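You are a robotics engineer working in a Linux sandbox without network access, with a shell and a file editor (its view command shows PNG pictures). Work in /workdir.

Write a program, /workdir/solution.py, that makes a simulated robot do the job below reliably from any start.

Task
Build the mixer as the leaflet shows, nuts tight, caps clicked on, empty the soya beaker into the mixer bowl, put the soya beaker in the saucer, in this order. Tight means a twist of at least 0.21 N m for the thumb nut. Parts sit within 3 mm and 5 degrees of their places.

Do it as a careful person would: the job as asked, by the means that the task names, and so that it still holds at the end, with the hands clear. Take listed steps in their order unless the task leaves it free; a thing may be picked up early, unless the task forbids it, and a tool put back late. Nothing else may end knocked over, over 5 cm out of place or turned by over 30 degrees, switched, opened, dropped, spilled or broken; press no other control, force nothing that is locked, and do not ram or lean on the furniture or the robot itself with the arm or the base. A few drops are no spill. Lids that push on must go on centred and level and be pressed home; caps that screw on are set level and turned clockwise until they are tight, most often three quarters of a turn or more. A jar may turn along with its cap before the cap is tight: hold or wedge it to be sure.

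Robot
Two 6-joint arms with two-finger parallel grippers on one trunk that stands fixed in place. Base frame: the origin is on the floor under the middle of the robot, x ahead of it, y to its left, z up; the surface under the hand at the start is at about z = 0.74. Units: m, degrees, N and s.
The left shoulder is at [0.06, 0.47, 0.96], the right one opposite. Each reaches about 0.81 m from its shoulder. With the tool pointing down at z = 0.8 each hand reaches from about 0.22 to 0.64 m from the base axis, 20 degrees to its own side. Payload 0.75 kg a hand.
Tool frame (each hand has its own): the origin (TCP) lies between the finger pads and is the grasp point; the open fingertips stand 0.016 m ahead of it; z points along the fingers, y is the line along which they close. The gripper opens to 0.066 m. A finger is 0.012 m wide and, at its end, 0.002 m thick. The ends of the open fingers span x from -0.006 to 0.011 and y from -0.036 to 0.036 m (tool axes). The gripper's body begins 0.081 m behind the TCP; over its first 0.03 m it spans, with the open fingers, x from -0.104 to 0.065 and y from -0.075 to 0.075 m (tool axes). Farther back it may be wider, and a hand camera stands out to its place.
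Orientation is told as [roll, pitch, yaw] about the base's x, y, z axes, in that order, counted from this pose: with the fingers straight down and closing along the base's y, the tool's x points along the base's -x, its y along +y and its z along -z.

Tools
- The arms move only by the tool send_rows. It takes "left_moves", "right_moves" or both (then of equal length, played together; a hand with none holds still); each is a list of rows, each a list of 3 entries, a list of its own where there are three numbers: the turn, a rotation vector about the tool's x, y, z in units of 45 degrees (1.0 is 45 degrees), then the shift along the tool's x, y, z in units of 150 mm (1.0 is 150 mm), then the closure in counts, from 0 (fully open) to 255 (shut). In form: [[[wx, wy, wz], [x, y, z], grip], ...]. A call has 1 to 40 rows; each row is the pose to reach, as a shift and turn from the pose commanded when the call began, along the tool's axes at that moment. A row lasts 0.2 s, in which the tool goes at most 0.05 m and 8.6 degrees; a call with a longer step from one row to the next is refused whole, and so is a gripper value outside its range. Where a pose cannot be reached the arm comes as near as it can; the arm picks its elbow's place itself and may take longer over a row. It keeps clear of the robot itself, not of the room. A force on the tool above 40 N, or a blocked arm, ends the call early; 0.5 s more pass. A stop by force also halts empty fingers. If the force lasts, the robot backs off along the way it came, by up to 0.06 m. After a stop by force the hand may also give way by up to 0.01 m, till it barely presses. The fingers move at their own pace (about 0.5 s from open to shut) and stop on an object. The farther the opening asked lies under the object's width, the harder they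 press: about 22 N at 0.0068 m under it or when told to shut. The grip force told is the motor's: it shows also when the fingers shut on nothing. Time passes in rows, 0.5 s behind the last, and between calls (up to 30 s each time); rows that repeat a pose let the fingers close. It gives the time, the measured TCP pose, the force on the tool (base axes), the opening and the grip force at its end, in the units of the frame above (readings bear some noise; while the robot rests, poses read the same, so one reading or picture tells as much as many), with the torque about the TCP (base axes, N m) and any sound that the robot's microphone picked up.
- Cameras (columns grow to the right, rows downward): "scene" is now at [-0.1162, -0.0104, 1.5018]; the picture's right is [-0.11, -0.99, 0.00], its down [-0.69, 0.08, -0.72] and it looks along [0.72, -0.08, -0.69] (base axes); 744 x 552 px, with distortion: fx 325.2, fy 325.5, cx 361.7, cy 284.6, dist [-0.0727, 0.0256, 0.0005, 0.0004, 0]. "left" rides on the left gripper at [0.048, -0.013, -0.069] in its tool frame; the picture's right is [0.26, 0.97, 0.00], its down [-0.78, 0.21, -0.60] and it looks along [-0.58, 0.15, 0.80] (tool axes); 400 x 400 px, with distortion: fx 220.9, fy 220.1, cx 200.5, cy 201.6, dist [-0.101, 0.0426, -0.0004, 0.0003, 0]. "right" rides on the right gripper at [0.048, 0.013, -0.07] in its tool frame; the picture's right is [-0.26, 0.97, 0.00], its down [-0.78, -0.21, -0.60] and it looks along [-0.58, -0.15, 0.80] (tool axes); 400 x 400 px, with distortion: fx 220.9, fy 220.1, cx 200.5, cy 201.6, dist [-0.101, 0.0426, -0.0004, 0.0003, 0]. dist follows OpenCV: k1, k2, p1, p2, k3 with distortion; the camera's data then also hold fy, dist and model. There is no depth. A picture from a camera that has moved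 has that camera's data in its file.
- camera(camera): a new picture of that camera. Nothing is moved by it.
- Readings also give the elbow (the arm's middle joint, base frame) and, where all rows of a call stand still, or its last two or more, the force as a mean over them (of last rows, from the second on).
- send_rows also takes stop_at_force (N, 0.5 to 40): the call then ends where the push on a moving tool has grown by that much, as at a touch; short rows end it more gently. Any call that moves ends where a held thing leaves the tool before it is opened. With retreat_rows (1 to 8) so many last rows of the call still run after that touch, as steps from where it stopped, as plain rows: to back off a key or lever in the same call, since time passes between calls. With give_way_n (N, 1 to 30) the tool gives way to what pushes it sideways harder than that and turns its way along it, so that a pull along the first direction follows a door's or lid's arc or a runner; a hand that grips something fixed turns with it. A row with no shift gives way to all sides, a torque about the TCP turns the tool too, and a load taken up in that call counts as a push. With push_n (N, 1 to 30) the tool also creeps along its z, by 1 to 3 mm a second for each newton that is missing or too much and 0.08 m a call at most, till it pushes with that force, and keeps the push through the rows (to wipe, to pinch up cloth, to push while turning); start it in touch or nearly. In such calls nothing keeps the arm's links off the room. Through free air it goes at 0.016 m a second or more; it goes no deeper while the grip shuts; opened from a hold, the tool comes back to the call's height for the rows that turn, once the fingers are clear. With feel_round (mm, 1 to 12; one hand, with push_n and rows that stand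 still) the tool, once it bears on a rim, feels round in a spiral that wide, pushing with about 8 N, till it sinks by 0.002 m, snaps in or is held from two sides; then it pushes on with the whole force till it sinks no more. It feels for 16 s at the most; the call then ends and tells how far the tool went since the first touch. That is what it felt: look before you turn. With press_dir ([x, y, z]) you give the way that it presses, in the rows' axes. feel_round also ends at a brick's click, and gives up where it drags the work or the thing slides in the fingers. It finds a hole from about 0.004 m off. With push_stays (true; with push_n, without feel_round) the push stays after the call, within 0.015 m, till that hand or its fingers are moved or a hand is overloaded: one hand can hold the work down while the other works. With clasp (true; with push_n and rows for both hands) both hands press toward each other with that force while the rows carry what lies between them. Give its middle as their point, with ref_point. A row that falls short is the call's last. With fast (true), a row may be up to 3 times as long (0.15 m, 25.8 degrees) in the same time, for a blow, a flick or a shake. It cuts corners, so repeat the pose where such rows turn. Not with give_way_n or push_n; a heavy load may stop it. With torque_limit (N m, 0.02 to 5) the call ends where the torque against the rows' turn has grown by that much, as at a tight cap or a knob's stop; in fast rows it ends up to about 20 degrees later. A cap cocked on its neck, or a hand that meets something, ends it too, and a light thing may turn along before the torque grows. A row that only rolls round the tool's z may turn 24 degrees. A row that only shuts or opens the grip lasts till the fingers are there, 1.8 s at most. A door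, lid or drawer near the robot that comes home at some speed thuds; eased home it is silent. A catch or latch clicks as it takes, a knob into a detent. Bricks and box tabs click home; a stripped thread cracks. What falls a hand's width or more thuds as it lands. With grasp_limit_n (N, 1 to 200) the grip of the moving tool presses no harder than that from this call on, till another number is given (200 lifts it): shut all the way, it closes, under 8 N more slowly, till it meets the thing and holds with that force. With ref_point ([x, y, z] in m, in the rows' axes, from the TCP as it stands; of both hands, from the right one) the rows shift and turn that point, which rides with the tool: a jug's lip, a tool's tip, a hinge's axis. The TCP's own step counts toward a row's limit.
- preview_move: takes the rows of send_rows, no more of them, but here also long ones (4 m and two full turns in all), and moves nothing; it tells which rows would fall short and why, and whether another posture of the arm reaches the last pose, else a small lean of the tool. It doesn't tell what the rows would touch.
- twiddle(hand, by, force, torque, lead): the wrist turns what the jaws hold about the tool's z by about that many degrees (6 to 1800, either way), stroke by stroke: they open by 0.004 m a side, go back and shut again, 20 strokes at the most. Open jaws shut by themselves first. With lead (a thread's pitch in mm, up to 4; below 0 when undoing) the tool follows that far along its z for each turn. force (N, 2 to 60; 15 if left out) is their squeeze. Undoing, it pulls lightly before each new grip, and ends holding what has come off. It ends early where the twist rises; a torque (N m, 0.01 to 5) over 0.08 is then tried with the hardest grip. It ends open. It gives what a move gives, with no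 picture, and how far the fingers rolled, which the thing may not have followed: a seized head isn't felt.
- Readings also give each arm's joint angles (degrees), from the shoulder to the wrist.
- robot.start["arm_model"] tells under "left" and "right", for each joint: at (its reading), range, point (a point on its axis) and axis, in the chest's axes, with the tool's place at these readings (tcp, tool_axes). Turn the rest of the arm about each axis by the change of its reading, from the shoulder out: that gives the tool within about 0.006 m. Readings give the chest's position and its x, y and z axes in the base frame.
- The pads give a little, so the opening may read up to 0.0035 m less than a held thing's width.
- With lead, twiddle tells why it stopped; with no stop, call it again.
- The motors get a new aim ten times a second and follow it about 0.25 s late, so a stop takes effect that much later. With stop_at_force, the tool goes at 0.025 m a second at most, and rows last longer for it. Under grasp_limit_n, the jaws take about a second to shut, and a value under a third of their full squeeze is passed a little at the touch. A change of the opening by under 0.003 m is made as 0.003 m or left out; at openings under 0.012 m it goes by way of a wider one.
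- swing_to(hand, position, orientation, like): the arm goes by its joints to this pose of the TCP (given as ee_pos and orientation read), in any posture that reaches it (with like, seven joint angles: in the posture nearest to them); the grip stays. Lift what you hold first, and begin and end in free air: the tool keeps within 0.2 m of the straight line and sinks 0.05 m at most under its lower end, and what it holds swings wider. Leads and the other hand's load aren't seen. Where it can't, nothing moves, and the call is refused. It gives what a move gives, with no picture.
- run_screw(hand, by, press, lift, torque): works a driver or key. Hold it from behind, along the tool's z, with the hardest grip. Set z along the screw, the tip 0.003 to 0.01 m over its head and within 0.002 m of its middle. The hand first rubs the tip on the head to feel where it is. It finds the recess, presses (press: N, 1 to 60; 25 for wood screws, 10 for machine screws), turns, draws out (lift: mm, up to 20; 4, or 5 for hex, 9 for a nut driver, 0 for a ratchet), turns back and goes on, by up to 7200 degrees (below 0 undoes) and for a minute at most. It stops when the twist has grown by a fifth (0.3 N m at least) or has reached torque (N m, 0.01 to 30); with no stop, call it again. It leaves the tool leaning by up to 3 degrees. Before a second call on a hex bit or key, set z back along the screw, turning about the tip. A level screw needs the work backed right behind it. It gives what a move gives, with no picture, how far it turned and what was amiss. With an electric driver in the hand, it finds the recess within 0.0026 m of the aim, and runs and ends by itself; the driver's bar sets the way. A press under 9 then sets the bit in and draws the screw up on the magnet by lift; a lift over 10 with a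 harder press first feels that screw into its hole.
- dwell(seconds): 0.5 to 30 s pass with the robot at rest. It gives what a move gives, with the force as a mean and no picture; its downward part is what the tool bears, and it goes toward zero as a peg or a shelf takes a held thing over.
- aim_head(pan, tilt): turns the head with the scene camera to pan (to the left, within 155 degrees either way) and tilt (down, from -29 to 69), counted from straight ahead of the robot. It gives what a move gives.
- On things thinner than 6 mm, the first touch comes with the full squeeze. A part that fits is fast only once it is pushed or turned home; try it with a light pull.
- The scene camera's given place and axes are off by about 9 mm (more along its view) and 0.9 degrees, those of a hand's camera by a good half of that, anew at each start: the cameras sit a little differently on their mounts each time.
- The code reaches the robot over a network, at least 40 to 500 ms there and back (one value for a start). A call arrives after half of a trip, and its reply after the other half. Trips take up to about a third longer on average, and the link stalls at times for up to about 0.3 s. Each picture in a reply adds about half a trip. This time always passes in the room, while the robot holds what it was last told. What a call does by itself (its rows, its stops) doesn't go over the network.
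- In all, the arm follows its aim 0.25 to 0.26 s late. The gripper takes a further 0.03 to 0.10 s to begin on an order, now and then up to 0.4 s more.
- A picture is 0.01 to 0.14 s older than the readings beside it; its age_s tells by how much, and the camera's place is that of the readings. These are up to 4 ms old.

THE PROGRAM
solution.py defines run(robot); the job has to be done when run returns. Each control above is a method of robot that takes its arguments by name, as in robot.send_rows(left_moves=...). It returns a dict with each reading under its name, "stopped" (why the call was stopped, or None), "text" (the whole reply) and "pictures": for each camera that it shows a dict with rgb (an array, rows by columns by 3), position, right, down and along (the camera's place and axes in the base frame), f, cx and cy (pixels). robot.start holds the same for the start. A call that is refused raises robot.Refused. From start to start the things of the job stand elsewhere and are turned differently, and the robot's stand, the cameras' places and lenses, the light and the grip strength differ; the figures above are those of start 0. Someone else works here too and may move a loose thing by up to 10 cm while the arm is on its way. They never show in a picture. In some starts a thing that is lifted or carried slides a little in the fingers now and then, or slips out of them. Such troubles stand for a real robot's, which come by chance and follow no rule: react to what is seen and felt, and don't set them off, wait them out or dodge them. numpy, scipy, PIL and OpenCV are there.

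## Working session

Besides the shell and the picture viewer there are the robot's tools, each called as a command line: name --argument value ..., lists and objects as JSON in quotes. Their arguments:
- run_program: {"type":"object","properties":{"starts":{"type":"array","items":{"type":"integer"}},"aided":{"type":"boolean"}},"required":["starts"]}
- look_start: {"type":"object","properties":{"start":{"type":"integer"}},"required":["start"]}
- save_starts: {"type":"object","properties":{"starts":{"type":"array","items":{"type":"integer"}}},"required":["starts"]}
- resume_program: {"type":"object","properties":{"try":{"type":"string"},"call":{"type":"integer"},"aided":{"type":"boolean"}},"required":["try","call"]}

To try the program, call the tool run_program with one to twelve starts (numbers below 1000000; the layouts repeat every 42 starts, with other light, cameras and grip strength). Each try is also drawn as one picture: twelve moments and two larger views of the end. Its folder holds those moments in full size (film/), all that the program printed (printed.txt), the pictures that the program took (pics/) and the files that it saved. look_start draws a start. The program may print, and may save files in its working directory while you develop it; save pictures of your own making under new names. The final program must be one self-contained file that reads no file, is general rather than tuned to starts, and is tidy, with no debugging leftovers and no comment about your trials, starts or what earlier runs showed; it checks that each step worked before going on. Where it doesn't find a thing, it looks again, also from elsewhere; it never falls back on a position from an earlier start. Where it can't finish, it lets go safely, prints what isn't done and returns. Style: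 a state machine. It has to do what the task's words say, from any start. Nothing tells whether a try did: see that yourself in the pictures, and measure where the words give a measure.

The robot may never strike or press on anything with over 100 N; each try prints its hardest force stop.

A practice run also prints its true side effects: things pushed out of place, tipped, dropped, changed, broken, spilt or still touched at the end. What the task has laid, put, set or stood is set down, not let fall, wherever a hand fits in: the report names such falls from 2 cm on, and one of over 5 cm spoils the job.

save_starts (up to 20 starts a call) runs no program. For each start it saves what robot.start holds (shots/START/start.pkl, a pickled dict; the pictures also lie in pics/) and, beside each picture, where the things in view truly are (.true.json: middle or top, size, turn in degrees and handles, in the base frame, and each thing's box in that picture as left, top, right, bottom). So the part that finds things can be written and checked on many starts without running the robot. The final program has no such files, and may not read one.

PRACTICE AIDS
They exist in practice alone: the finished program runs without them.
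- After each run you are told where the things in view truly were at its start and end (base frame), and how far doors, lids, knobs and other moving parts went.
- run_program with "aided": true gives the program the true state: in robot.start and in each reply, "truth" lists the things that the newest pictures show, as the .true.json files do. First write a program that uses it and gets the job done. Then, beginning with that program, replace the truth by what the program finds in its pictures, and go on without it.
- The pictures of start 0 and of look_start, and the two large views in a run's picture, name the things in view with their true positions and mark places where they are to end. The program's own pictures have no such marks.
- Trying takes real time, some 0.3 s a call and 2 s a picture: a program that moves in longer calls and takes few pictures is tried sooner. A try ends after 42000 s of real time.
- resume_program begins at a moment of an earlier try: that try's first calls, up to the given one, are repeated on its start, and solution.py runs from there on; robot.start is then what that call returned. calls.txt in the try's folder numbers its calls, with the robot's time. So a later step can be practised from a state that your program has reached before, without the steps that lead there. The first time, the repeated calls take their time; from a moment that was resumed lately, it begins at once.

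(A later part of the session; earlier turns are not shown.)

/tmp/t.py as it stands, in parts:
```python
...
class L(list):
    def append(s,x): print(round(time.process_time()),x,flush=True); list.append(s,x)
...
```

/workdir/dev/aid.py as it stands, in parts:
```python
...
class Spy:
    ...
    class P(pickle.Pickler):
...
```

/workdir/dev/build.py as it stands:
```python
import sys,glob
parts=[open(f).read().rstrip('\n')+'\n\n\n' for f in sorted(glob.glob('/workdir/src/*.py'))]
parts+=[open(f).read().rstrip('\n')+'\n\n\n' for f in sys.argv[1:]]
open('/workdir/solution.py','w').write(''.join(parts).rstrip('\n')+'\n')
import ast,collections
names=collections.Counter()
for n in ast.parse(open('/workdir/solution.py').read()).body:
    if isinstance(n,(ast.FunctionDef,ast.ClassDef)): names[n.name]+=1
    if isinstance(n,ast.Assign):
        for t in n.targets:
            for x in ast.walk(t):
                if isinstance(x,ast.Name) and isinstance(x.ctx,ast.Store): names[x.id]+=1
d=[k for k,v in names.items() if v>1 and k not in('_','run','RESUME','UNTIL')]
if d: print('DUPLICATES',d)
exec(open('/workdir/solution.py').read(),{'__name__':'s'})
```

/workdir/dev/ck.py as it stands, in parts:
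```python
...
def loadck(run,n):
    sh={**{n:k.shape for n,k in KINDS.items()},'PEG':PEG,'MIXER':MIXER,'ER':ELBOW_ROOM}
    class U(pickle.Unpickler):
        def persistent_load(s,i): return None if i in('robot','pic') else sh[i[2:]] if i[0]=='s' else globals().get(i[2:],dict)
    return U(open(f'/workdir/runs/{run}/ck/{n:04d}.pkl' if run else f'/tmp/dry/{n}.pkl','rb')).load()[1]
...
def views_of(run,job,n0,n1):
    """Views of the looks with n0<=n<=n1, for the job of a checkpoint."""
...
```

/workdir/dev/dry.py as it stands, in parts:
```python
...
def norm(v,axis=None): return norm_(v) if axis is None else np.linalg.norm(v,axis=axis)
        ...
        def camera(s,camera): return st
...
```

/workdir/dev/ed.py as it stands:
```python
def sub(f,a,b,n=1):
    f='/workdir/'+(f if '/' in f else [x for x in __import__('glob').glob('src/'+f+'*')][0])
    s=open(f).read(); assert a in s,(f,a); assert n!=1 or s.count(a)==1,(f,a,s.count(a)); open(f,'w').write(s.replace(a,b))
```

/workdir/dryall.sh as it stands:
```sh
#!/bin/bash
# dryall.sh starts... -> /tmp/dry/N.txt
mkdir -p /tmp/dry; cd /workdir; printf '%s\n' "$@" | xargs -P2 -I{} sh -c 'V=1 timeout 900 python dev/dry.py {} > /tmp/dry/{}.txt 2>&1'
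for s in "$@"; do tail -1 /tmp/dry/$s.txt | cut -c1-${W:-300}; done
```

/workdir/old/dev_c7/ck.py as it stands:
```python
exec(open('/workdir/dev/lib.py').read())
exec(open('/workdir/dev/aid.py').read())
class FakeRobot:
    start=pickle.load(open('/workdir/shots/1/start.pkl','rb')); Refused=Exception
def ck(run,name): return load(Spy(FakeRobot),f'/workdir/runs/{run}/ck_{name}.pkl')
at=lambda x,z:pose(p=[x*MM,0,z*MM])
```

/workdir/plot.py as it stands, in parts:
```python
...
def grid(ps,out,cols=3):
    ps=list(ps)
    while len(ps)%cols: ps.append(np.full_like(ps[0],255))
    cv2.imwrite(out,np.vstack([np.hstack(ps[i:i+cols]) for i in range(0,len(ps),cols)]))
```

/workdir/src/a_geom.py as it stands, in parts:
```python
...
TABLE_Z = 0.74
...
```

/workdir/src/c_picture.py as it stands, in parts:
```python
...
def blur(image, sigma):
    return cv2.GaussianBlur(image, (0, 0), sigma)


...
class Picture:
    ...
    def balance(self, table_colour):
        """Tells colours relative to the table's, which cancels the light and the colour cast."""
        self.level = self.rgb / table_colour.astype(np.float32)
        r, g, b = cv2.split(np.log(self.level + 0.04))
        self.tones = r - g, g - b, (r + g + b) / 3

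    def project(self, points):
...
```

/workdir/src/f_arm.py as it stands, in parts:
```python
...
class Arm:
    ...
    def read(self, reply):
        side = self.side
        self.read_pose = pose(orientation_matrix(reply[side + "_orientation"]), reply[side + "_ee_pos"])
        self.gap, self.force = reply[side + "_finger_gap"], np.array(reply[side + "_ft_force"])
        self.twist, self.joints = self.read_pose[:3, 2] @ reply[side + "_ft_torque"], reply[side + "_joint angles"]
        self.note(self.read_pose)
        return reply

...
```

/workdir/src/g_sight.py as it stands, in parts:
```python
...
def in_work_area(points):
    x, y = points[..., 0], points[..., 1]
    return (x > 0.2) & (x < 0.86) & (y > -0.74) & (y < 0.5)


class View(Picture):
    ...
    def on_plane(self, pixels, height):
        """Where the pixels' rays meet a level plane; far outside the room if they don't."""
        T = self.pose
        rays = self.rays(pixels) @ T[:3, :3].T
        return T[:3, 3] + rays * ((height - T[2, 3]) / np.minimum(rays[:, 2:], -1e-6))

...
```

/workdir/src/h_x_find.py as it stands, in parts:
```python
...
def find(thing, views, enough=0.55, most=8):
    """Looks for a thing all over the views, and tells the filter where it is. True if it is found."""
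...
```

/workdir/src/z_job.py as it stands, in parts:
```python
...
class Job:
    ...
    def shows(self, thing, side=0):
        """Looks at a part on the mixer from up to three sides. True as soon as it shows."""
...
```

```bash
cd /workdir && cat src/g_sight.py && cat src/h_x_find.py
```

```text
# ---------------------------------------------------------------------------
# Cameras, and what their pictures tell the filter
# ---------------------------------------------------------------------------

def in_work_area(points):
    x, y = points[..., 0], points[..., 1]
    return (x > 0.2) & (x < 0.86) & (y > -0.74) & (y < 0.5)


class View(Picture):
    """A picture from a hand's camera, with the arm's readings at that moment."""

    def __init__(self, camera, data):
        super().__init__(data)
        self.camera = camera
        camera.parent.note(self.given_pose @ inv(camera.given_mount))
        self.q, self.gap = camera.parent.q, camera.parent.gap
        self.grid = np.mgrid[0:self.height:2, 0:self.width:2][::-1].reshape(2, -1).T
        self.far = self.rays(self.grid + 0.5) * 2
        self.silhouettes = {}
        self.cover_fingers()

    @property
    def pose(self):
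        return self.camera.parent.tool_at(self.q) @ self.camera.local

    def locate(self):
        arm = self.camera.parent
        now, arm.q = arm.q, self.q
        located = self.camera.locate()
        arm.q = now
        return located

    def on_plane(self, pixels, height):
        """Where the pixels' rays meet a level plane; far outside the room if they don't."""
        T = self.pose
        rays = self.rays(pixels) @ T[:3, :3].T
        return T[:3, 3] + rays * ((height - T[2, 3]) / np.minimum(rays[:, 2:], -1e-6))

    def pixels_of(self, points):
        """Where points of the base frame fall in the picture, and which of them do."""
        points = apply(inv(self.pose), points)
        pixels = self.project(points)
        return pixels, (points[..., 2] > 0.03) & self.shows(pixels)

    def silhouette(self, shape, T, margin=0.0):
        """The pixels that a shape at T, in the camera's frame, covers."""
        back = inv(T)
        mask = shape.hides(back[:3, 3], apply(back, self.far), margin).reshape(self.height // 2, -1)
        return mask.repeat(2, 0).repeat(2, 1)

    def cover_fingers(self):
        mask = self.silhouette(finger_shape(self.gap), inv(self.camera.local)).astype(np.uint8)
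        self.covered, self.cache = cv2.dilate(mask, cv2.getStructuringElement(cv2.MORPH_ELLIPSE, (7, 7))), {}


class Camera(Frame):
    def __init__(self, arm):
        self.given_mount = inv(arm.read_pose) @ Picture(self.fetch(arm)).given_pose
        axes = np.kron(np.eye(2), self.given_mount[:3, :3])
        super().__init__(arm.estimator, arm, self.given_mount, axes @ variances([3.5, 3.5, 7.0], 0.4) @ axes.T)
        self.table_colours = []

    @staticmethod
    def fetch(arm):
        return arm.robot.camera(camera=arm.side)["pictures"][arm.side]

    def shoot(self):
        view = View(self, self.fetch(self.parent))
        view.balance(self.table_colour(view))
        return view

    def table_colour(self, view):
        """The commonest colour in the work area, checked against earlier pictures."""
        pixels = view.grid[::3]
        pixels = pixels[in_work_area(view.on_plane(pixels, TABLE_Z)) & view.shows(pixels)]
        logs = np.log(view.rgb[pixels[:, 1], pixels[:, 0]] + 2)
        logs = logs[logs.mean(1) > np.log(35)]
        guess = np.median(self.table_colours or logs, axis=0)
        for _ in range(3):
            alike = logs[(np.abs(np.diff(logs - guess, axis=1)).max(1) < 0.09)]
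            if len(alike) < 300:
                break
            guess = np.median(alike, axis=0)
        else:
            self.table_colours.append(guess)
        return np.exp((guess + np.median(self.table_colours or [guess], axis=0)) / 2)

    def calibrate(self):
        """Fixes the camera's mount by where the fingers show."""
        view = self.shoot()
        view.covered[:] = 0
        T, A = relative(self.parent, self)
        fit = Fit(view, finger_shape(view.gap), T, self.estimator.spread(A) + variances(0.3, 0.05))
        if fit.support > 0.7:
            self.estimator.correct(A, fit.information, fit.pull + fit.information @ pose_gap(fit.pose, T))
        return fit.support > 0.7


class Thing(Frame):
    """A thing of the job. It lies about (its parent is the base), is held, or sits in the mixer."""

    def __init__(self, world, name):
        super().__init__(world.estimator, world.estimator, np.eye(4), np.zeros((6, 6)))
        self.world, self.name = world, name
        self.known, self.examined, self.missed, self.stubborn, self.failed = False, False, 0, 0, []
        self.home, self.play = None, None

    @property
    def kind(self):
        return KINDS[self.name]

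    @property
    def shape(self):
        return self.kind.shape

    @property
    def loose(self):
        return self.parent is self.estimator

    @property
    def held(self):
        return isinstance(self.parent, Arm)

    @property
    def middle(self):
        return apply(self.pose, self.shape.centre)

    def failures(self, R):
        """How often it has eluded a tool that was turned about like R."""
        return sum(np.abs(np.diag(failed.T @ R)).min() > 0.95 for failed in self.failed)

    def reset(self, parent, local, covariance):
        super().reset(parent, local, covariance)
        self.home = None

    def lose(self):
        """It has to be found anew, somewhere on the table."""
        self.attach(self.estimator)
        self.known, self.examined, self.home = False, False, None

    def confine(self):
        """Keeps it within the play of its seat, or out of the table, whatever a picture made of it."""
        tilt = cross(UP, self.local[:3, 2])
        if self.home is not None:
            off = np.r_[self.local[:3, 3] - self.home, tilt]
            self.shift(np.clip(off, -self.play, self.play) - off)
        elif self.loose and self.known:
            sunk = TABLE_Z - (apply(self.pose, self.shape.corners)[:, 2].min() if self.kind.topples else self.pose[2, 3])
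            self.shift(np.r_[UP * max(sunk, 0), tilt * (self.kind.topples - 1)])

    def slack(self):
        """How it may have shifted unnoticed, in its parent's axes."""
        if self.loose:
            return variances([1.5, 1.5, 0.1], [0.05, 0.05, 1.0])
        if not self.held:
            return variances([0.5, 0.5, 1.0], [0.3, 0.3, 1.0])
        A = np.eye(6)
        A[:3, 3:] = skew([0, 0, 8 * MM] - self.local[:3, 3])
        slide = np.r_[self.parent.pose[2, :3] * [1, 0, 1], 0, 0, 0] * 1.5 * MM
        return A @ variances([0.5, 0.2, 0.5], [0.6, 1.3, 0.6]) @ A.T + np.outer(slide, slide)


def blockers_for(thing, viewpoint):
    """The other things that may stand in the way of seeing thing, in the camera's frame."""
    back = inv(viewpoint)
    target = apply(back, thing.middle)
    blockers = []
    for other in thing.world.things:
        if other is not thing and other.known:
            T = back @ other.pose
            centre = apply(T, other.shape.centre)
            along = np.clip(centre @ target / (target @ target), 0, 1)
            if norm(centre - along * target) < other.shape.radius + thing.shape.radius:
                blockers.append((other.shape, T, 0.8 * MM))
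    return blockers


def observe(picture, thing, wanted=True):
    """Fits a thing in a picture and tells the filter. Returns True, False, or None if it is out of view."""
    estimator = thing.estimator
    T, A = relative(thing, picture)
    slack = A[:, thing.index] @ thing.slack() @ A[:, thing.index].T
    blockers = blockers_for(thing, picture.pose)
    fit = Fit(picture, thing.shape, T, estimator.spread(A) + slack, blockers)
    if fit.length < 25:
        return None
    for seed in range(1, 5):
        if wanted and fit.support < 0.7:
            wide = Fit(picture, thing.shape, T, estimator.spread(A) + 4 * seed * slack, blockers, seed)
            fit = wide if wide.support > fit.support + 0.08 and wide.length > 0.7 * fit.length else fit
    miscoloured = thing.kind.topples and thing.kind.material not in PALE and fit.likeness < 0.12
    if fit.support < 0.45 or miscoloured or fit.surprise > 5 + 8 * soft(fit.support, 0.7, 0.9):
        thing.missed += wanted
        return False
    H = fit.information
    pull = fit.pull + H @ pose_gap(fit.pose, T)
    for share in (0.3 if thing.held else 0.002, 1, 4, 12, 40):
        thing.loosen(thing.slack() * share)
        if pull @ np.linalg.pinv(H + H @ estimator.spread(A) @ H, rcond=1e-10) @ pull < 25:
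            break
    estimator.correct(A, H, pull)
    for other in thing.world.things:
        other.confine()
    while isinstance(thing, Thing):
        thing.missed, thing = 0, thing.parent
    return True
# ---------------------------------------------------------------------------
# Finding things in a set of views
# ---------------------------------------------------------------------------

PALE = ("white", "steel")
ON_ITS_SIDE, UPSIDE_DOWN = rot_y(np.pi / 2), rot_y(np.pi)


def mosaic(views, height, measure):
    """The mean over the views, on a level plane, of an image that measure makes with a mask of its valid pixels."""
    points = np.dstack([CELLS, np.full(CELLS.shape[:2], height)])
    total, count = 0.0, 0.3
    for view in views:
        pixels, shown = view.pixels_of(points)
        image, valid = (sample(x.astype(np.float32), pixels) for x in measure(view))
        total, count = total + shown * valid * image, count + shown * valid
    return total / count


def explained(view, world, material):
    """The pixels that known things account for. Other materials may still show on the flat supports."""
    mask, back = np.zeros((view.height, view.width), bool), inv(view.pose)
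    for thing in world.things:
        if thing.known:
            T = back @ thing.pose
            drawn, inside = view.silhouettes.get(thing, (None, None))
            if drawn is None or np.abs(drawn - T).max() > 0.003:
                inside = view.silhouette(thing.shape, T, 2.5 * MM)
                view.silhouettes[thing] = T, inside
            if thing.name in world.SUPPORTS and material != thing.kind.material:
                inside = inside & ~cv2.erode(inside.astype(np.uint8), np.ones((9, 9))).astype(bool)
            mask |= inside
    return mask


def measure_table(world, views):
    """Finds the table's front and right edges as long straight lines with a plain surface beside them."""
    lines = mosaic(views, TABLE_Z, lambda view: (view.busy, ~explained(view, world, "white")))
    for axis, places, along in ((0, np.arange(0.15, 0.43, 0.002), np.arange(-0.55, 0.4, 0.01)),
                                (1, np.arange(-0.76, -0.54, 0.002), np.arange(0.35, 0.7, 0.005))):
        best = 0.0
        for slant in np.arange(-3, 3.1, 0.5) * DEG:
            across = places[:, None] + (along - along.mean()) * slant
            points = np.dstack(np.broadcast_arrays(across, along)[::1 - 2 * axis])
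            strength = read_map(lines, points).mean(1)
            drop = strength[:-10] / (np.convolve(strength, np.ones(7) / 7, "valid")[4:] + 0.1)
            if drop.max() > best:
                best, world.table[0, axis] = drop.max(), across[drop.argmax()].max()
    world.wall = world.table[0, 1] - 0.033


def hints(thing, views, most):
    """Places where the views show the thing's colour, or for a pale thing any edges, that nothing accounts for."""
    kind, world = thing.kind, thing.world

    def measure(view):
        image = view.busy if kind.material in PALE else view.looks(MATERIALS.index(kind.material))
        valid = ~explained(view, world, kind.material)
        return image * valid, 0.3 + 0.7 * valid

    size = np.hypot(*np.ptp(kind.shape.corners, axis=0)[:2]) / 2
    height = np.median(kind.shape.cloud[:, 2]) + TABLE_Z
    evidence = mosaic(views, height, measure) * world.on_table(CELLS, 4 * MM)
    evidence = blur(evidence.astype(np.float32), 0.45 * size / CELL)
    for _ in range(most):
        peak = np.unravel_index(evidence.argmax(), evidence.shape)
        if evidence[peak] < 0.025:
            return
        yield CELLS[peak]
        evidence[np.linalg.norm(CELLS - CELLS[peak], axis=2) < max(0.9 * size, 0.018)] = 0


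def best_views(thing, views):
    """The views that show the thing, those that show it largest and most complete first."""
    points = apply(thing.pose, thing.shape.cloud[::5])
    sizes = []
    for view in views:
        shown, back = view.pixels_of(points)[1], inv(view.pose)
        for shape, T, _ in blockers_for(thing, view.pose):
            shown[shown] = ~shape.hides(inv(T)[:3, 3], apply(inv(T) @ back, points[shown]), -2 * MM)
        sizes.append(shown.mean() ** 2 * (shown.mean() > 0.1) / norm(apply(back, thing.middle)))
    return [views[k] for k in np.argsort(sizes)[::-1] if sizes[k] > 0]


def trial_fit(view, thing, T, covariance):
    """Fits the thing near T without telling the filter. Returns the fit, and the pose on its support."""
    thing.reset(thing.estimator, T, covariance)
    seen_at, A = relative(thing, view)
    spread = thing.estimator.spread(A)
    fit = Fit(view, thing.shape, seen_at, spread, blockers_for(thing, view.pose))
    share = covariance @ A[:, thing.index].T @ np.linalg.inv(spread)
    return fit, nudged(T, share @ pose_gap(fit.pose, seen_at))


def merit(fit, kind):
    """How well a fit bears the thing out: by its edges, and by its colour unless it is pale."""
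    return fit.support * (1 if kind.material in PALE else 0.5 + 0.5 * soft(fit.likeness, 0.1, 0.6))


def borne_out(thing, T, views):
    """The mean merit of a pose in the views, where a single view counts for less, and the pose made better."""
    total, weight, reach = 0.0, 2.0, 3 + 0.02 * thing.shape.radius / MM
    for view in views:
        fit, fitted = trial_fit(view, thing, T, variances([reach, reach, 0.2], [0.05, 0.05, 4]))
        total, weight = total + merit(fit, thing.kind) * np.sqrt(fit.length), weight + np.sqrt(fit.length)
        T = fitted if fit.support > 0.6 else T
    return total / weight, T


def turns_to_try(thing):
    """The ways it may rest, each with the doubt in its heading."""
    kind = thing.kind
    headings = (-15, 0, 15) if thing.name == "leaflet" else range(0, round(kind.period / DEG) or 1, 30)
    turns = [(rot_z(yaw * DEG), 14 if kind.period else 0.05) for yaw in headings]
    return turns + [(rot_z(yaw * DEG) @ ON_ITS_SIDE, 14) for yaw in range(0, 180, 30) if kind.topples]


def at_rest(thing, R, xy):
    return resting_pose(thing.shape, R, xy, thing.world.floor_at(xy))


def settled(thing, T):
    """The pose in which a thing comes to rest from T: on an end or on its side, whichever is nearer."""
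    level = T[:3, 2] * ([0, 0, 1] if abs(T[2, 2]) > 0.6 else [1, 1, 0]) if thing.kind.topples else UP
    return at_rest(thing, rot_between(T[:3, 2], level) @ T[:3, :3], apply(T, thing.shape.centre)[:2])


def find(thing, views, enough=0.55, most=8):
    """Looks for a thing all over the views, and tells the filter where it is. True if it is found."""
    kind, shape, estimator = thing.kind, thing.shape, thing.estimator
    last, reach = thing.pose, 3 + 0.2 * shape.radius / MM
    lenience = 0.08 * (shape.radius > 0.1)  # a large outline is not matched by chance
    thing.known, best = False, (0.0, None)
    for view in views:
        view.cache.clear()
    for xy in hints(thing, views, most):
        thing.reset(estimator, at_rest(thing, np.eye(3), xy), np.zeros((6, 6)))
        showing, tried = best_views(thing, views)[:4], []
        for view, (R, yaw) in itertools.product(showing[:2], turns_to_try(thing)):
            fit, T = trial_fit(view, thing, at_rest(thing, R, xy), variances([reach, reach, 0.2], [0.05, 0.05, yaw]))
            tried.append((merit(fit, kind), at_rest(thing, T[:3, :3], apply(T, shape.centre)[:2])))
        for _, T in sorted(tried, key=first, reverse=True)[:3]:
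            best = max(best, borne_out(thing, T, showing), key=first)
        if best[0] > 0.72 - lenience:
            break
    found, thing.examined = best[0] > enough - lenience, False
    thing.reset(estimator, best[1] if found else last, variances([reach / 2, reach / 2, 0.2], [0.05, 0.05, 5]))
    if found:
        thing.known = thing.name == "leaflet" or any([observe(view, thing) for view in best_views(thing, views)])
    return thing.known


def find_caught(thing, seat, views):
    """Looks for a dropped part on the mixer: in its seat or held up over it. The bridge may also
    hang on the shaft, rolled off the posts' tops or fallen across the bowl."""
    seated, tried = pose(rot_z(heading(thing.pose[:, 0])), apply(seat.parent.pose, seat.local[:3, 3])), []
    guesses = [pose(p=UP * height) for height in np.linspace(0, min(seat.entry, 0.028), 5)]
    if thing.name == "bridge":
        guesses += [pose(rot_x(roll * DEG), np.array([0, -0.1 * roll, 25]) * MM) for roll in (-45, -30, -15, 15, 30, 45)]
        guesses += [pose(rot_z(turn * DEG), UP * -22 * MM) for turn in range(12, 180, 12)]
    for guess in guesses:
        T, score = seated @ guess, 0.0
        for view, doubt in zip(views * 2, (6, 4, 2, 2)):
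            fit, T = trial_fit(view, thing, T, variances(doubt / 2, doubt))
            score += merit(fit, thing.kind) / 2 * (doubt == 2)
        tried.append((score, T))
    score, T = max(tried, key=first)
    thing.reset(thing.estimator, T, variances(2, 2))
    thing.known = score > 0.62 and any([observe(view, thing) for view in views])
    if thing.known:
        thing.attach(seat.parent)
    return thing.known


def end_evidence(view, thing, T):
    """Above zero if the end that faces the camera looks as it should at T. The tops of caps and nuts
    are plain; underneath, a cap has a dark hole and a nut the edges of a collar."""
    radii = {"nut": (7, 8, 9), "crank cap": (1.2, 5.8), "shaft cap": (1.2, 5.8)}.get(thing.name)
    if not radii:
        return 0.0
    rings = np.multiply.outer(radii, [rot_z(a * DEG)[:, 0] * MM for a in range(0, 360, 30)])
    toward = unit(apply(inv(T), [0, 0, 0]) - thing.shape.centre)[2]
    pixels = view.project(apply(T, rings + UP * thing.shape.corners[:, 2].max() * (toward > 0)))
    if thing.name == "nut":
        underside = soft(sample(view.busy.astype(np.float32), pixels).mean(), 0.2, 0.4)
    else:
        underside = soft(np.divide(*np.median(sample(view.level, pixels).sum(2), axis=1)), 0.8, 0.45)
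    return soft(abs(toward), 0.25, 0.45) * view.shows(pixels).all() * (1 - 2 * underside) * np.sign(toward)


def make_out(thing, views):
    """Decides from close views how a round thing stands, lies or leans. False if it isn't there."""
    kind, shape, start, middle = thing.kind, thing.shape, thing.pose[:3, :3], thing.middle
    leans = [rot_exp(rot_z(a * DEG)[:, 0] * 25 * DEG) @ start for a in range(0, 360, 60)]
    rests = [np.eye(3)] + [rot_z(a * DEG) @ ON_ITS_SIDE for a in range(0, 180, 30)]
    tried = []
    for R, flip in itertools.product([start] + leans + rests, (np.eye(3), UPSIDE_DOWN)):
        T, marks = pose(R @ flip, middle - R @ flip @ shape.centre), []
        for view, doubt in zip(views, (12, 6, 6)):
            T = trial_fit(view, thing, T, variances([doubt / 4, doubt / 4, 1.5], doubt))[1]
        for view in views:
            fit, T = trial_fit(view, thing, T, variances([0.75, 0.75, 1.5], 2))
            marks.append([merit(fit, kind), fit.snugness, end_evidence(view, thing, fit.pose)])
        marks, bias = np.mean(marks, axis=0), 0.02 * T[:3, 2] @ start[:, 2] - 0.04 * soft(leaning(T), 5 * DEG, 12 * DEG)
        tried.append((marks @ [0.5, 0.5, 0.15] + bias, marks[0], T))
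    _, score, T = max(tried, key=first)
    if thing.name == "sleeve" and T[2, 2] < 0:
        T = T @ pose(UPSIDE_DOWN, 2 * shape.centre)
    doubt = variances([2, 2, 1.5], 3)
    if leaning(T) < 7 * DEG:
        T, doubt = settled(thing, T), variances([2, 2, 0.2], [0.05, 0.05, 4])
    thing.reset(thing.estimator, T, doubt)
    thing.known = score > 0.55 and any([observe(view, thing) for view in views])
    thing.examined = thing.known and abs(T[:3, 2] @ start[:, 2]) > 0.7
    return thing.known


def leaning(T):
    """How far a round thing is from standing on an end or lying on its side."""
    return abs(wrap(angle_between(T[:3, 2], UP), np.pi / 2))
```

```bash
cd /workdir && python t65.py 2>&1 | tail -50; cat dev/ck.py
```

```text
True
True
[[644.0, -340.0], [664.0, 168.0], [644.0, 176.0], [400.0, -244.0], [684.0, 164.0], [628.0, 188.0], [612.0, 208.0], [540.0, 184.0], [624.0, -332.0], [620.0, 280.0], [608.0, 228.0], [608.0, 248.0], [704.0, 168.0], [640.0, 300.0], [472.0, -420.0], [520.0, 188.0], [548.0, 60.0], [656.0, -356.0], [676.0, -304.0], [476.0, -388.0]]
False [0. 0. 8.]
[('stand', True), ('board', True), ('saucer', True), ('beaker', True), ('bridge', True), ('leaflet', True), ('bowl', True), ('sleeve', True), ('sleeve', True), ('nut', True), ('nut', True), ('crank cap', True), ('shaft cap', False), ('paddle', True), ('crank', True), ('bush', True)]
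[33, 39, 37, 29]
33 1.00 0.14 len 47 [ 397.641 -240.902  739.995] borne 0.54
39 1.00 0.07 len 39 [ 398.309 -240.492  739.996] borne 0.53
37 1.00 0.24 len 48 [ 398.324 -240.77   739.992] borne 0.53
29 1.00 0.19 len 52 [ 397.623 -239.735  739.999] borne 0.53
  0.49 [ 642. -344.  749.] -0.0
  0.53 [ 647. -336.  740.] 1.0
  0.52 [ 651. -338.  749.] -0.0
  0.09 [669. 165. 749.] -0.0
  0.14 [671. 163. 749.] -0.0
  0.12 [664. 169. 740.] 1.0
  0.12 [654. 167. 749.] 0.0
  0.09 [651. 166. 749.] -0.0
  0.11 [658. 170. 749.] 0.0
  0.47 [ 397. -248.  749.] -0.0
  0.53 [ 398. -240.  740.] 1.0
  0.47 [ 394. -247.  749.] -0.0
  0.07 [674. 163. 749.] -0.0
  0.14 [686. 163. 749.] -0.0
  0.08 [676. 162. 749.] -0.0
exec(open('/workdir/dev/lib.py').read())
def loadck(run,n):
    sh={**{n:k.shape for n,k in KINDS.items()},'PEG':PEG,'MIXER':MIXER,'ER':ELBOW_ROOM}
    class U(pickle.Unpickler):
        def persistent_load(s,i): return None if i in('robot','pic') else sh[i[2:]] if i[0]=='s' else globals().get(i[2:],dict)
    return U(open(f'/workdir/runs/{run}/ck/{n:04d}.pkl' if run else f'/tmp/dry/{n}.pkl','rb')).load()[1]
import json,glob
def views_of(run,job,n0,n1):
    """Views of the looks with n0<=n<=n1, for the job of a checkpoint."""
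    L=pickle.load(open(f'/workdir/runs/{run}/looks.pkl','rb')); keys={l['key']:l for l in L if n0<=l['n']<=n1}; out=[]
    files=sorted(glob.glob(f'/workdir/runs/{run}/pics/*.png'),key=lambda f:int(f.split('/')[-1].split('_')[0]))
    for f in files:
        rgb=cv2.imread(f)[:,:,::-1].copy(); l=keys.pop(int(blur(rgb.astype(np.float32),0.6).astype(np.int64).sum()),None)
        if l:
            d=json.load(open(f[:-3]+'json')); d['rgb']=rgb; h=job.left if l['side']=='left' else job.right
            h.gap=l['gap']; h.q=None; v=View(h.camera,d); v.balance(l['tc']); v.n=l['n']; out.append(v)
        if not keys: break
    return out
```

View /workdir/v/a.png

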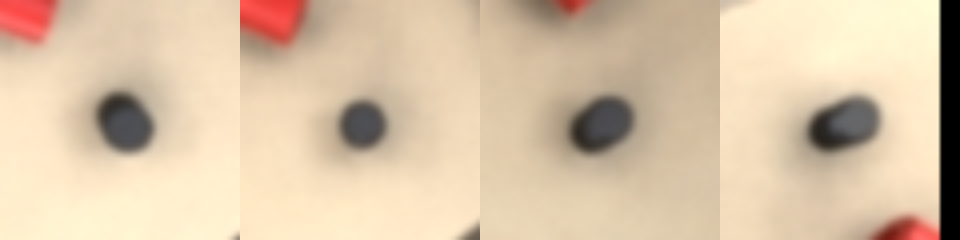

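```bash
cd /workdir && cat > t66.py <<'E'
exec(open('/workdir/dev/ck.py').read())
import sys
r=sys.argv[1]; n=sorted(int(f[:4]) for f in os.listdir(f'runs/{r}/ck'))[0]; j=loadck(r,n); V=views_of(r,j,0,n)
ims=[]
for v in V:
    px=v.grid[::3]; P=v.on_plane(px,TABLE_Z)
    ok=in_work_area(P)&v.shows(px)&(P[:,0]>0.36)
    c=np.median(v.rgb[px[ok,1],px[ok,0]],axis=0) if ok.any() else 0
    print(v.n,v.camera.parent.side,np.round((v.rgb/v.level)[100,100]),np.round(c))
    ims.append(cv2.resize(v.rgb[:,:,::-1].astype(np.uint8),(200,200)))
while len(ims)%6: ims.append(ims[0]*0)
cv2.imwrite('v/a.png',np.vstack([np.hstack(ims[i:i+6]) for i in range(0,len(ims),6)]))
E
python t66.py 086_start200
```

```text
20 left [124. 110.  92.] [128. 114.  97.]
22 left [121. 108.  90.] [105.  93.  82.]
24 left [104.  92.  78.] [80. 72. 62.]
26 left [112.  99.  83.] [99. 87. 74.]
29 right [107.  96.  78.] [106.  95.  77.]
31 right [113. 101.  83.] [114. 102.  84.]
33 right [112. 100.  82.] [109.  98.  80.]
35 right [114. 103.  86.] [103.  93.  78.]
37 right [133. 120. 100.] [147. 129. 110.]
39 right [122. 110.  91.] [120. 107.  89.]
```

View /workdir/v/a.png

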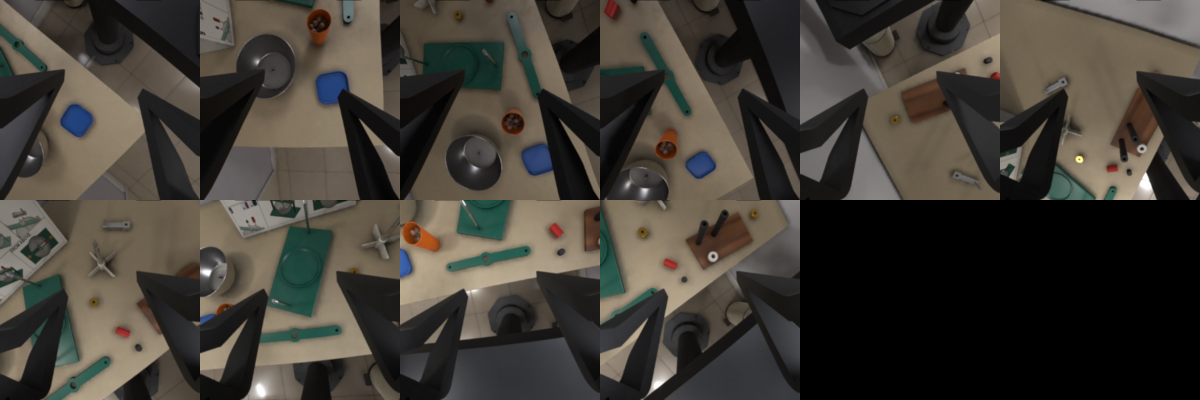

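```bash
cd /workdir && python - <<'E'
exec(open('dev/ed.py').read())
sub('c_picture','''        self.tones = r - g, g - b, (r + g + b) / 3
''','''        red, yellow, light = r - g, g - b, (r + g + b) / 3
        table = np.float32((np.hypot(red, yellow) < 0.08) & (np.abs(light) < 0.6))
        sheen = cv2.blur(light * table, (91, 91)) / (cv2.blur(table, (91, 91)) + 0.1)
        self.tones = red, yellow, light - np.maximum(sheen, 0)
''')
E
python dev/build.py dev/aid.py; cat dev/lib.py | head -20; python t65.py 2>&1 | head -12; cat t64.py; cat t62.py
```

```text
import glob,pickle,time,sys,os,json
os.environ.setdefault('OMP_NUM_THREADS','1'); os.environ.setdefault('OPENBLAS_NUM_THREADS','1')
for _f in sorted(glob.glob('/workdir/src/*.py')):
    exec(compile(open(_f).read(),_f,'exec'))
sys.path.insert(0,'/workdir')
from mont import mont
from plot import panel,grid
np.set_printoptions(precision=3,suppress=True,linewidth=190)
def canvas(pic,z=2):
    im=np.clip(pic.level*np.array([200,180,150])*0.9,0,255).astype(np.uint8)[:,:,::-1]
    return cv2.resize(np.ascontiguousarray(im),None,fx=z,fy=z,interpolation=cv2.INTER_CUBIC)
def dots(im,px,col,z=2):
    for u,v in px:
        u=int(round((u+.5)*z-.5));v=int(round((v+.5)*z-.5))
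        if 0<=u<im.shape[1]-1 and 0<=v<im.shape[0]-1: im[v:v+(2 if z>1.9 else 1),u:u+(2 if z>1.9 else 1)]=col
from scipy.spatial import cKDTree
def tool_read(r,side):
    return pose(Rotation.from_euler('xyz',r[side+'_orientation'],degrees=True).as_matrix()@TOOL_DOWN,r[side+'_ee_pos'])
def shape_jac(fit,shapes,h):
    """normal displacement (px) of the fit's samples per unit parameter"""
True
True
[[400.0, -240.0], [644.0, -340.0], [664.0, 168.0], [644.0, 176.0], [684.0, 164.0], [628.0, 188.0], [624.0, -336.0], [612.0, 208.0], [540.0, 184.0], [620.0, 280.0], [608.0, 228.0], [608.0, 248.0], [480.0, -368.0], [472.0, -420.0], [704.0, 168.0], [640.0, 300.0], [476.0, -388.0], [520.0, 188.0], [428.0, -352.0], [484.0, -348.0]]
True [ 397.845 -240.145  748.057]
[('stand', True), ('board', True), ('saucer', True), ('beaker', True), ('bridge', True), ('leaflet', True), ('bowl', True), ('sleeve', True), ('sleeve', True), ('nut', True), ('nut', True), ('crank cap', True), ('shaft cap', True), ('paddle', True), ('crank', True), ('bush', True)]
[33, 39, 37, 29]
33 1.00 0.50 len 47 [ 397.846 -240.742  739.996] borne 0.77
39 1.00 0.29 len 39 [ 398.23  -240.276  739.995] borne 0.78
37 1.00 0.45 len 48 [ 398.143 -240.484  739.991] borne 0.78
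29 1.00 0.49 len 52 [ 397.68  -239.935  739.998] borne 0.78
  0.66 [ 397. -248.  749.] -0.0
  0.78 [ 398. -240.  740.] 1.0
exec(open('/workdir/dev/ck.py').read())
for r in sorted(glob.glob('runs/08[346]_start*')):
    r=r[5:]; n=sorted(int(f[:4]) for f in os.listdir(f'runs/{r}/ck'))[0]; j=loadck(r,n); old=j.world.table[0].copy()
    V=views_of(r,j,0,n); known=[t.name for t in j.world.things]
    for t in j.world.things[known.index('bowl'):]: t.known=False
    measure_table(j.world,V); print(r,len(V),np.round(old*1e3),np.round(j.world.table[0]*1e3))
    if '200' in r:
        for t in j.world.things[known.index('bowl'):]: print('   ',t.name,find(t,V),np.round(t.middle*1e3))
"""re-runs every make_out of runs"""
exec(open('/workdir/dev/ck.py').read())
import re,time
for run in sys.argv[1:]:
    cks=sorted(int(f[:4]) for f in os.listdir(f'runs/{run}/ck')); L=pickle.load(open(f'runs/{run}/looks.pkl','rb'))
    for m in re.finditer(r'(\d+) +make_out (.+?) (True|False) (\S+) axis (.*)',open(f'runs/{run}/dev.log').read()):
        n=int(m[1])
        if os.environ.get('ONLY','') not in m[2]: continue
        job=loadck(run,max(c for c in cks if c<n)); ls=[l for l in L if l['n']<=n][-2:]
        vs=views_of(run,job,ls[0]['n'],n); cam=ls[0]['cam']
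        t=min(job.world.all(m[2]),key=lambda t:norm(apply(inv(cam),t.middle)[:2])); t.known=False
        sc=[]; old=Thing.reset
        def sniff(self,*a):
            f=sys._getframe(1)
            if f.f_code.co_name=='make_out': sc.append(f.f_locals['tried'])
            return old(self,*a)
        Thing.reset=sniff; t0=time.time(); r=make_out(t,vs); Thing.reset=old
        tr=sorted(sc[0],key=first,reverse=True); rival=next((s for s,_,T in tr if abs(T[:3,2]@tr[0][2][:3,2])<.7),0); fl=next((s for s,_,T in tr if T[:3,2]@tr[0][2][:3,2]<-.7),0)
        tt=min([x for x in ls[1]['truth'] if NAMES.get(x['name'])==m[2]],key=lambda x:norm(x['centre']-t.middle),default={'tilt':None})
        print(run[4:],n,m[2],'old',m[4],re.sub(' +',' ',m[5]),'new %.2f rival %.2f flip %.2f'%(tr[0][0],rival,fl),np.round(t.pose[:3,2]*10),t.examined,'true tilt',tt['tilt'],'%.0fs'%(time.time()-t0),flush=True)
```

```bash
cd /workdir && cat > t67.py <<'E'
exec(open('/workdir/dev/ck.py').read())
_b=borne_out; sc=[]
def borne_out(t,T,S): r=_b(t,T,S); sc.append(r[0]); return r
for r in sorted(glob.glob('runs/08[1346]_start*')+glob.glob('runs/079_start*'))[int(sys.argv[1])::2]:
    r=r[5:]
    try: n=sorted(int(f[:4]) for f in os.listdir(f'runs/{r}/ck'))[0]; j=loadck(r,n)
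    except Exception as e: print(r,e); continue
    V=views_of(r,j,0,n); out=[]
    for name in ('shaft cap','bush','crank'):
        t=j.world[name]; old=t.middle; sc.clear(); ok=find(t,V); out.append('%s %s %.2f %.0fmm'%(name,ok,max(sc),norm(t.middle-old)*1e3))
    print(r,*out,sep=' | ',flush=True)
E
(python t67.py 0 > /tmp/a.txt 2>&1 &  python t67.py 1 > /tmp/b.txt 2>&1; wait); cat /tmp/a.txt /tmp/b.txt
```

```text
079_start136 | shaft cap True 0.93 0mm | bush True 0.69 1mm | crank True 0.74 1mm
079_start43 | shaft cap True 0.93 0mm | bush True 0.80 0mm | crank True 0.71 0mm
079_start49 | shaft cap True 0.86 0mm | bush True 0.86 0mm | crank True 0.84 0mm
081_start171 | shaft cap True 0.92 0mm | bush True 0.85 0mm | crank True 0.67 0mm
081_start176 | shaft cap True 0.93 0mm | bush True 0.83 0mm | crank True 0.78 0mm
081_start179 | shaft cap True 0.93 0mm | bush True 0.87 0mm | crank True 0.77 0mm
083_start174 | shaft cap True 0.93 0mm | bush True 0.89 0mm | crank True 0.74 0mm
083_start182 | shaft cap True 0.91 0mm | bush True 0.85 0mm | crank True 0.81 0mm
083_start185 | shaft cap True 0.93 0mm | bush True 0.92 0mm | crank True 0.84 0mm
084_start188 | shaft cap True 0.93 0mm | bush True 0.86 0mm | crank True 0.73 0mm
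084_start191 | shaft cap True 0.80 0mm | bush True 0.81 0mm | crank True 0.72 0mm
084_start193 | shaft cap True 0.93 0mm | bush True 0.89 0mm | crank True 0.81 0mm
086_start197 | shaft cap True 0.93 0mm | bush True 0.88 0mm | crank True 0.80 0mm
086_start200 | shaft cap False 0.37 0mm | bush True 0.71 0mm | crank True 0.66 0mm
086_start202 | shaft cap True 0.93 0mm | bush True 0.83 0mm | crank True 0.84 0mm
079_start42 | shaft cap True 0.91 0mm | bush True 0.86 0mm | crank True 0.78 0mm
079_start44 | shaft cap True 0.90 0mm | bush True 0.86 0mm | crank True 0.80 0mm
079_start69 | shaft cap True 0.93 0mm | bush True 0.82 0mm | crank True 0.72 0mm
081_start174 | shaft cap True 0.93 0mm | bush True 0.90 0mm | crank True 0.75 0mm
081_start177 | shaft cap True 0.93 0mm | bush True 0.89 0mm | crank True 0.81 0mm
081_start180 | shaft cap True 0.77 0mm | bush True 0.86 0mm | crank True 0.79 0mm
083_start181 | shaft cap True 0.92 0mm | bush True 0.87 0mm | crank True 0.81 0mm
083_start183 | shaft cap True 0.91 0mm | bush True 0.86 0mm | crank True 0.73 0mm
083_start186 | shaft cap True 0.90 0mm | bush True 0.82 1mm | crank True 0.87 0mm
084_start190 | shaft cap True 0.93 0mm | bush True 0.80 0mm | crank True 0.78 0mm
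084_start192 | shaft cap True 0.86 0mm | bush True 0.89 3mm | crank True 0.80 0mm
084_start196 | shaft cap True 0.93 0mm | bush True 0.86 0mm | crank True 0.75 0mm
086_start198 | shaft cap True 0.93 0mm | bush True 0.87 0mm | crank True 0.79 0mm
086_start201 | shaft cap True 0.93 0mm | bush True 0.89 0mm | crank True 0.81 0mm
086_start203 | shaft cap True 0.90 0mm | bush True 0.91 0mm | crank True 0.81 0mm
```

```bash
cd /workdir && F=0 ./dryall.sh 3 20 2>&1 | tail -8
```

```text
3 OK t55 mem 176 rows 6872 [ 413 -126  137] pulls 4 moves 5 
20 OK t81 mem 172 rows 7321 [ 456 -133  131] pulls 7 moves 5 ['beaker:l5.9>(374,171)']
```

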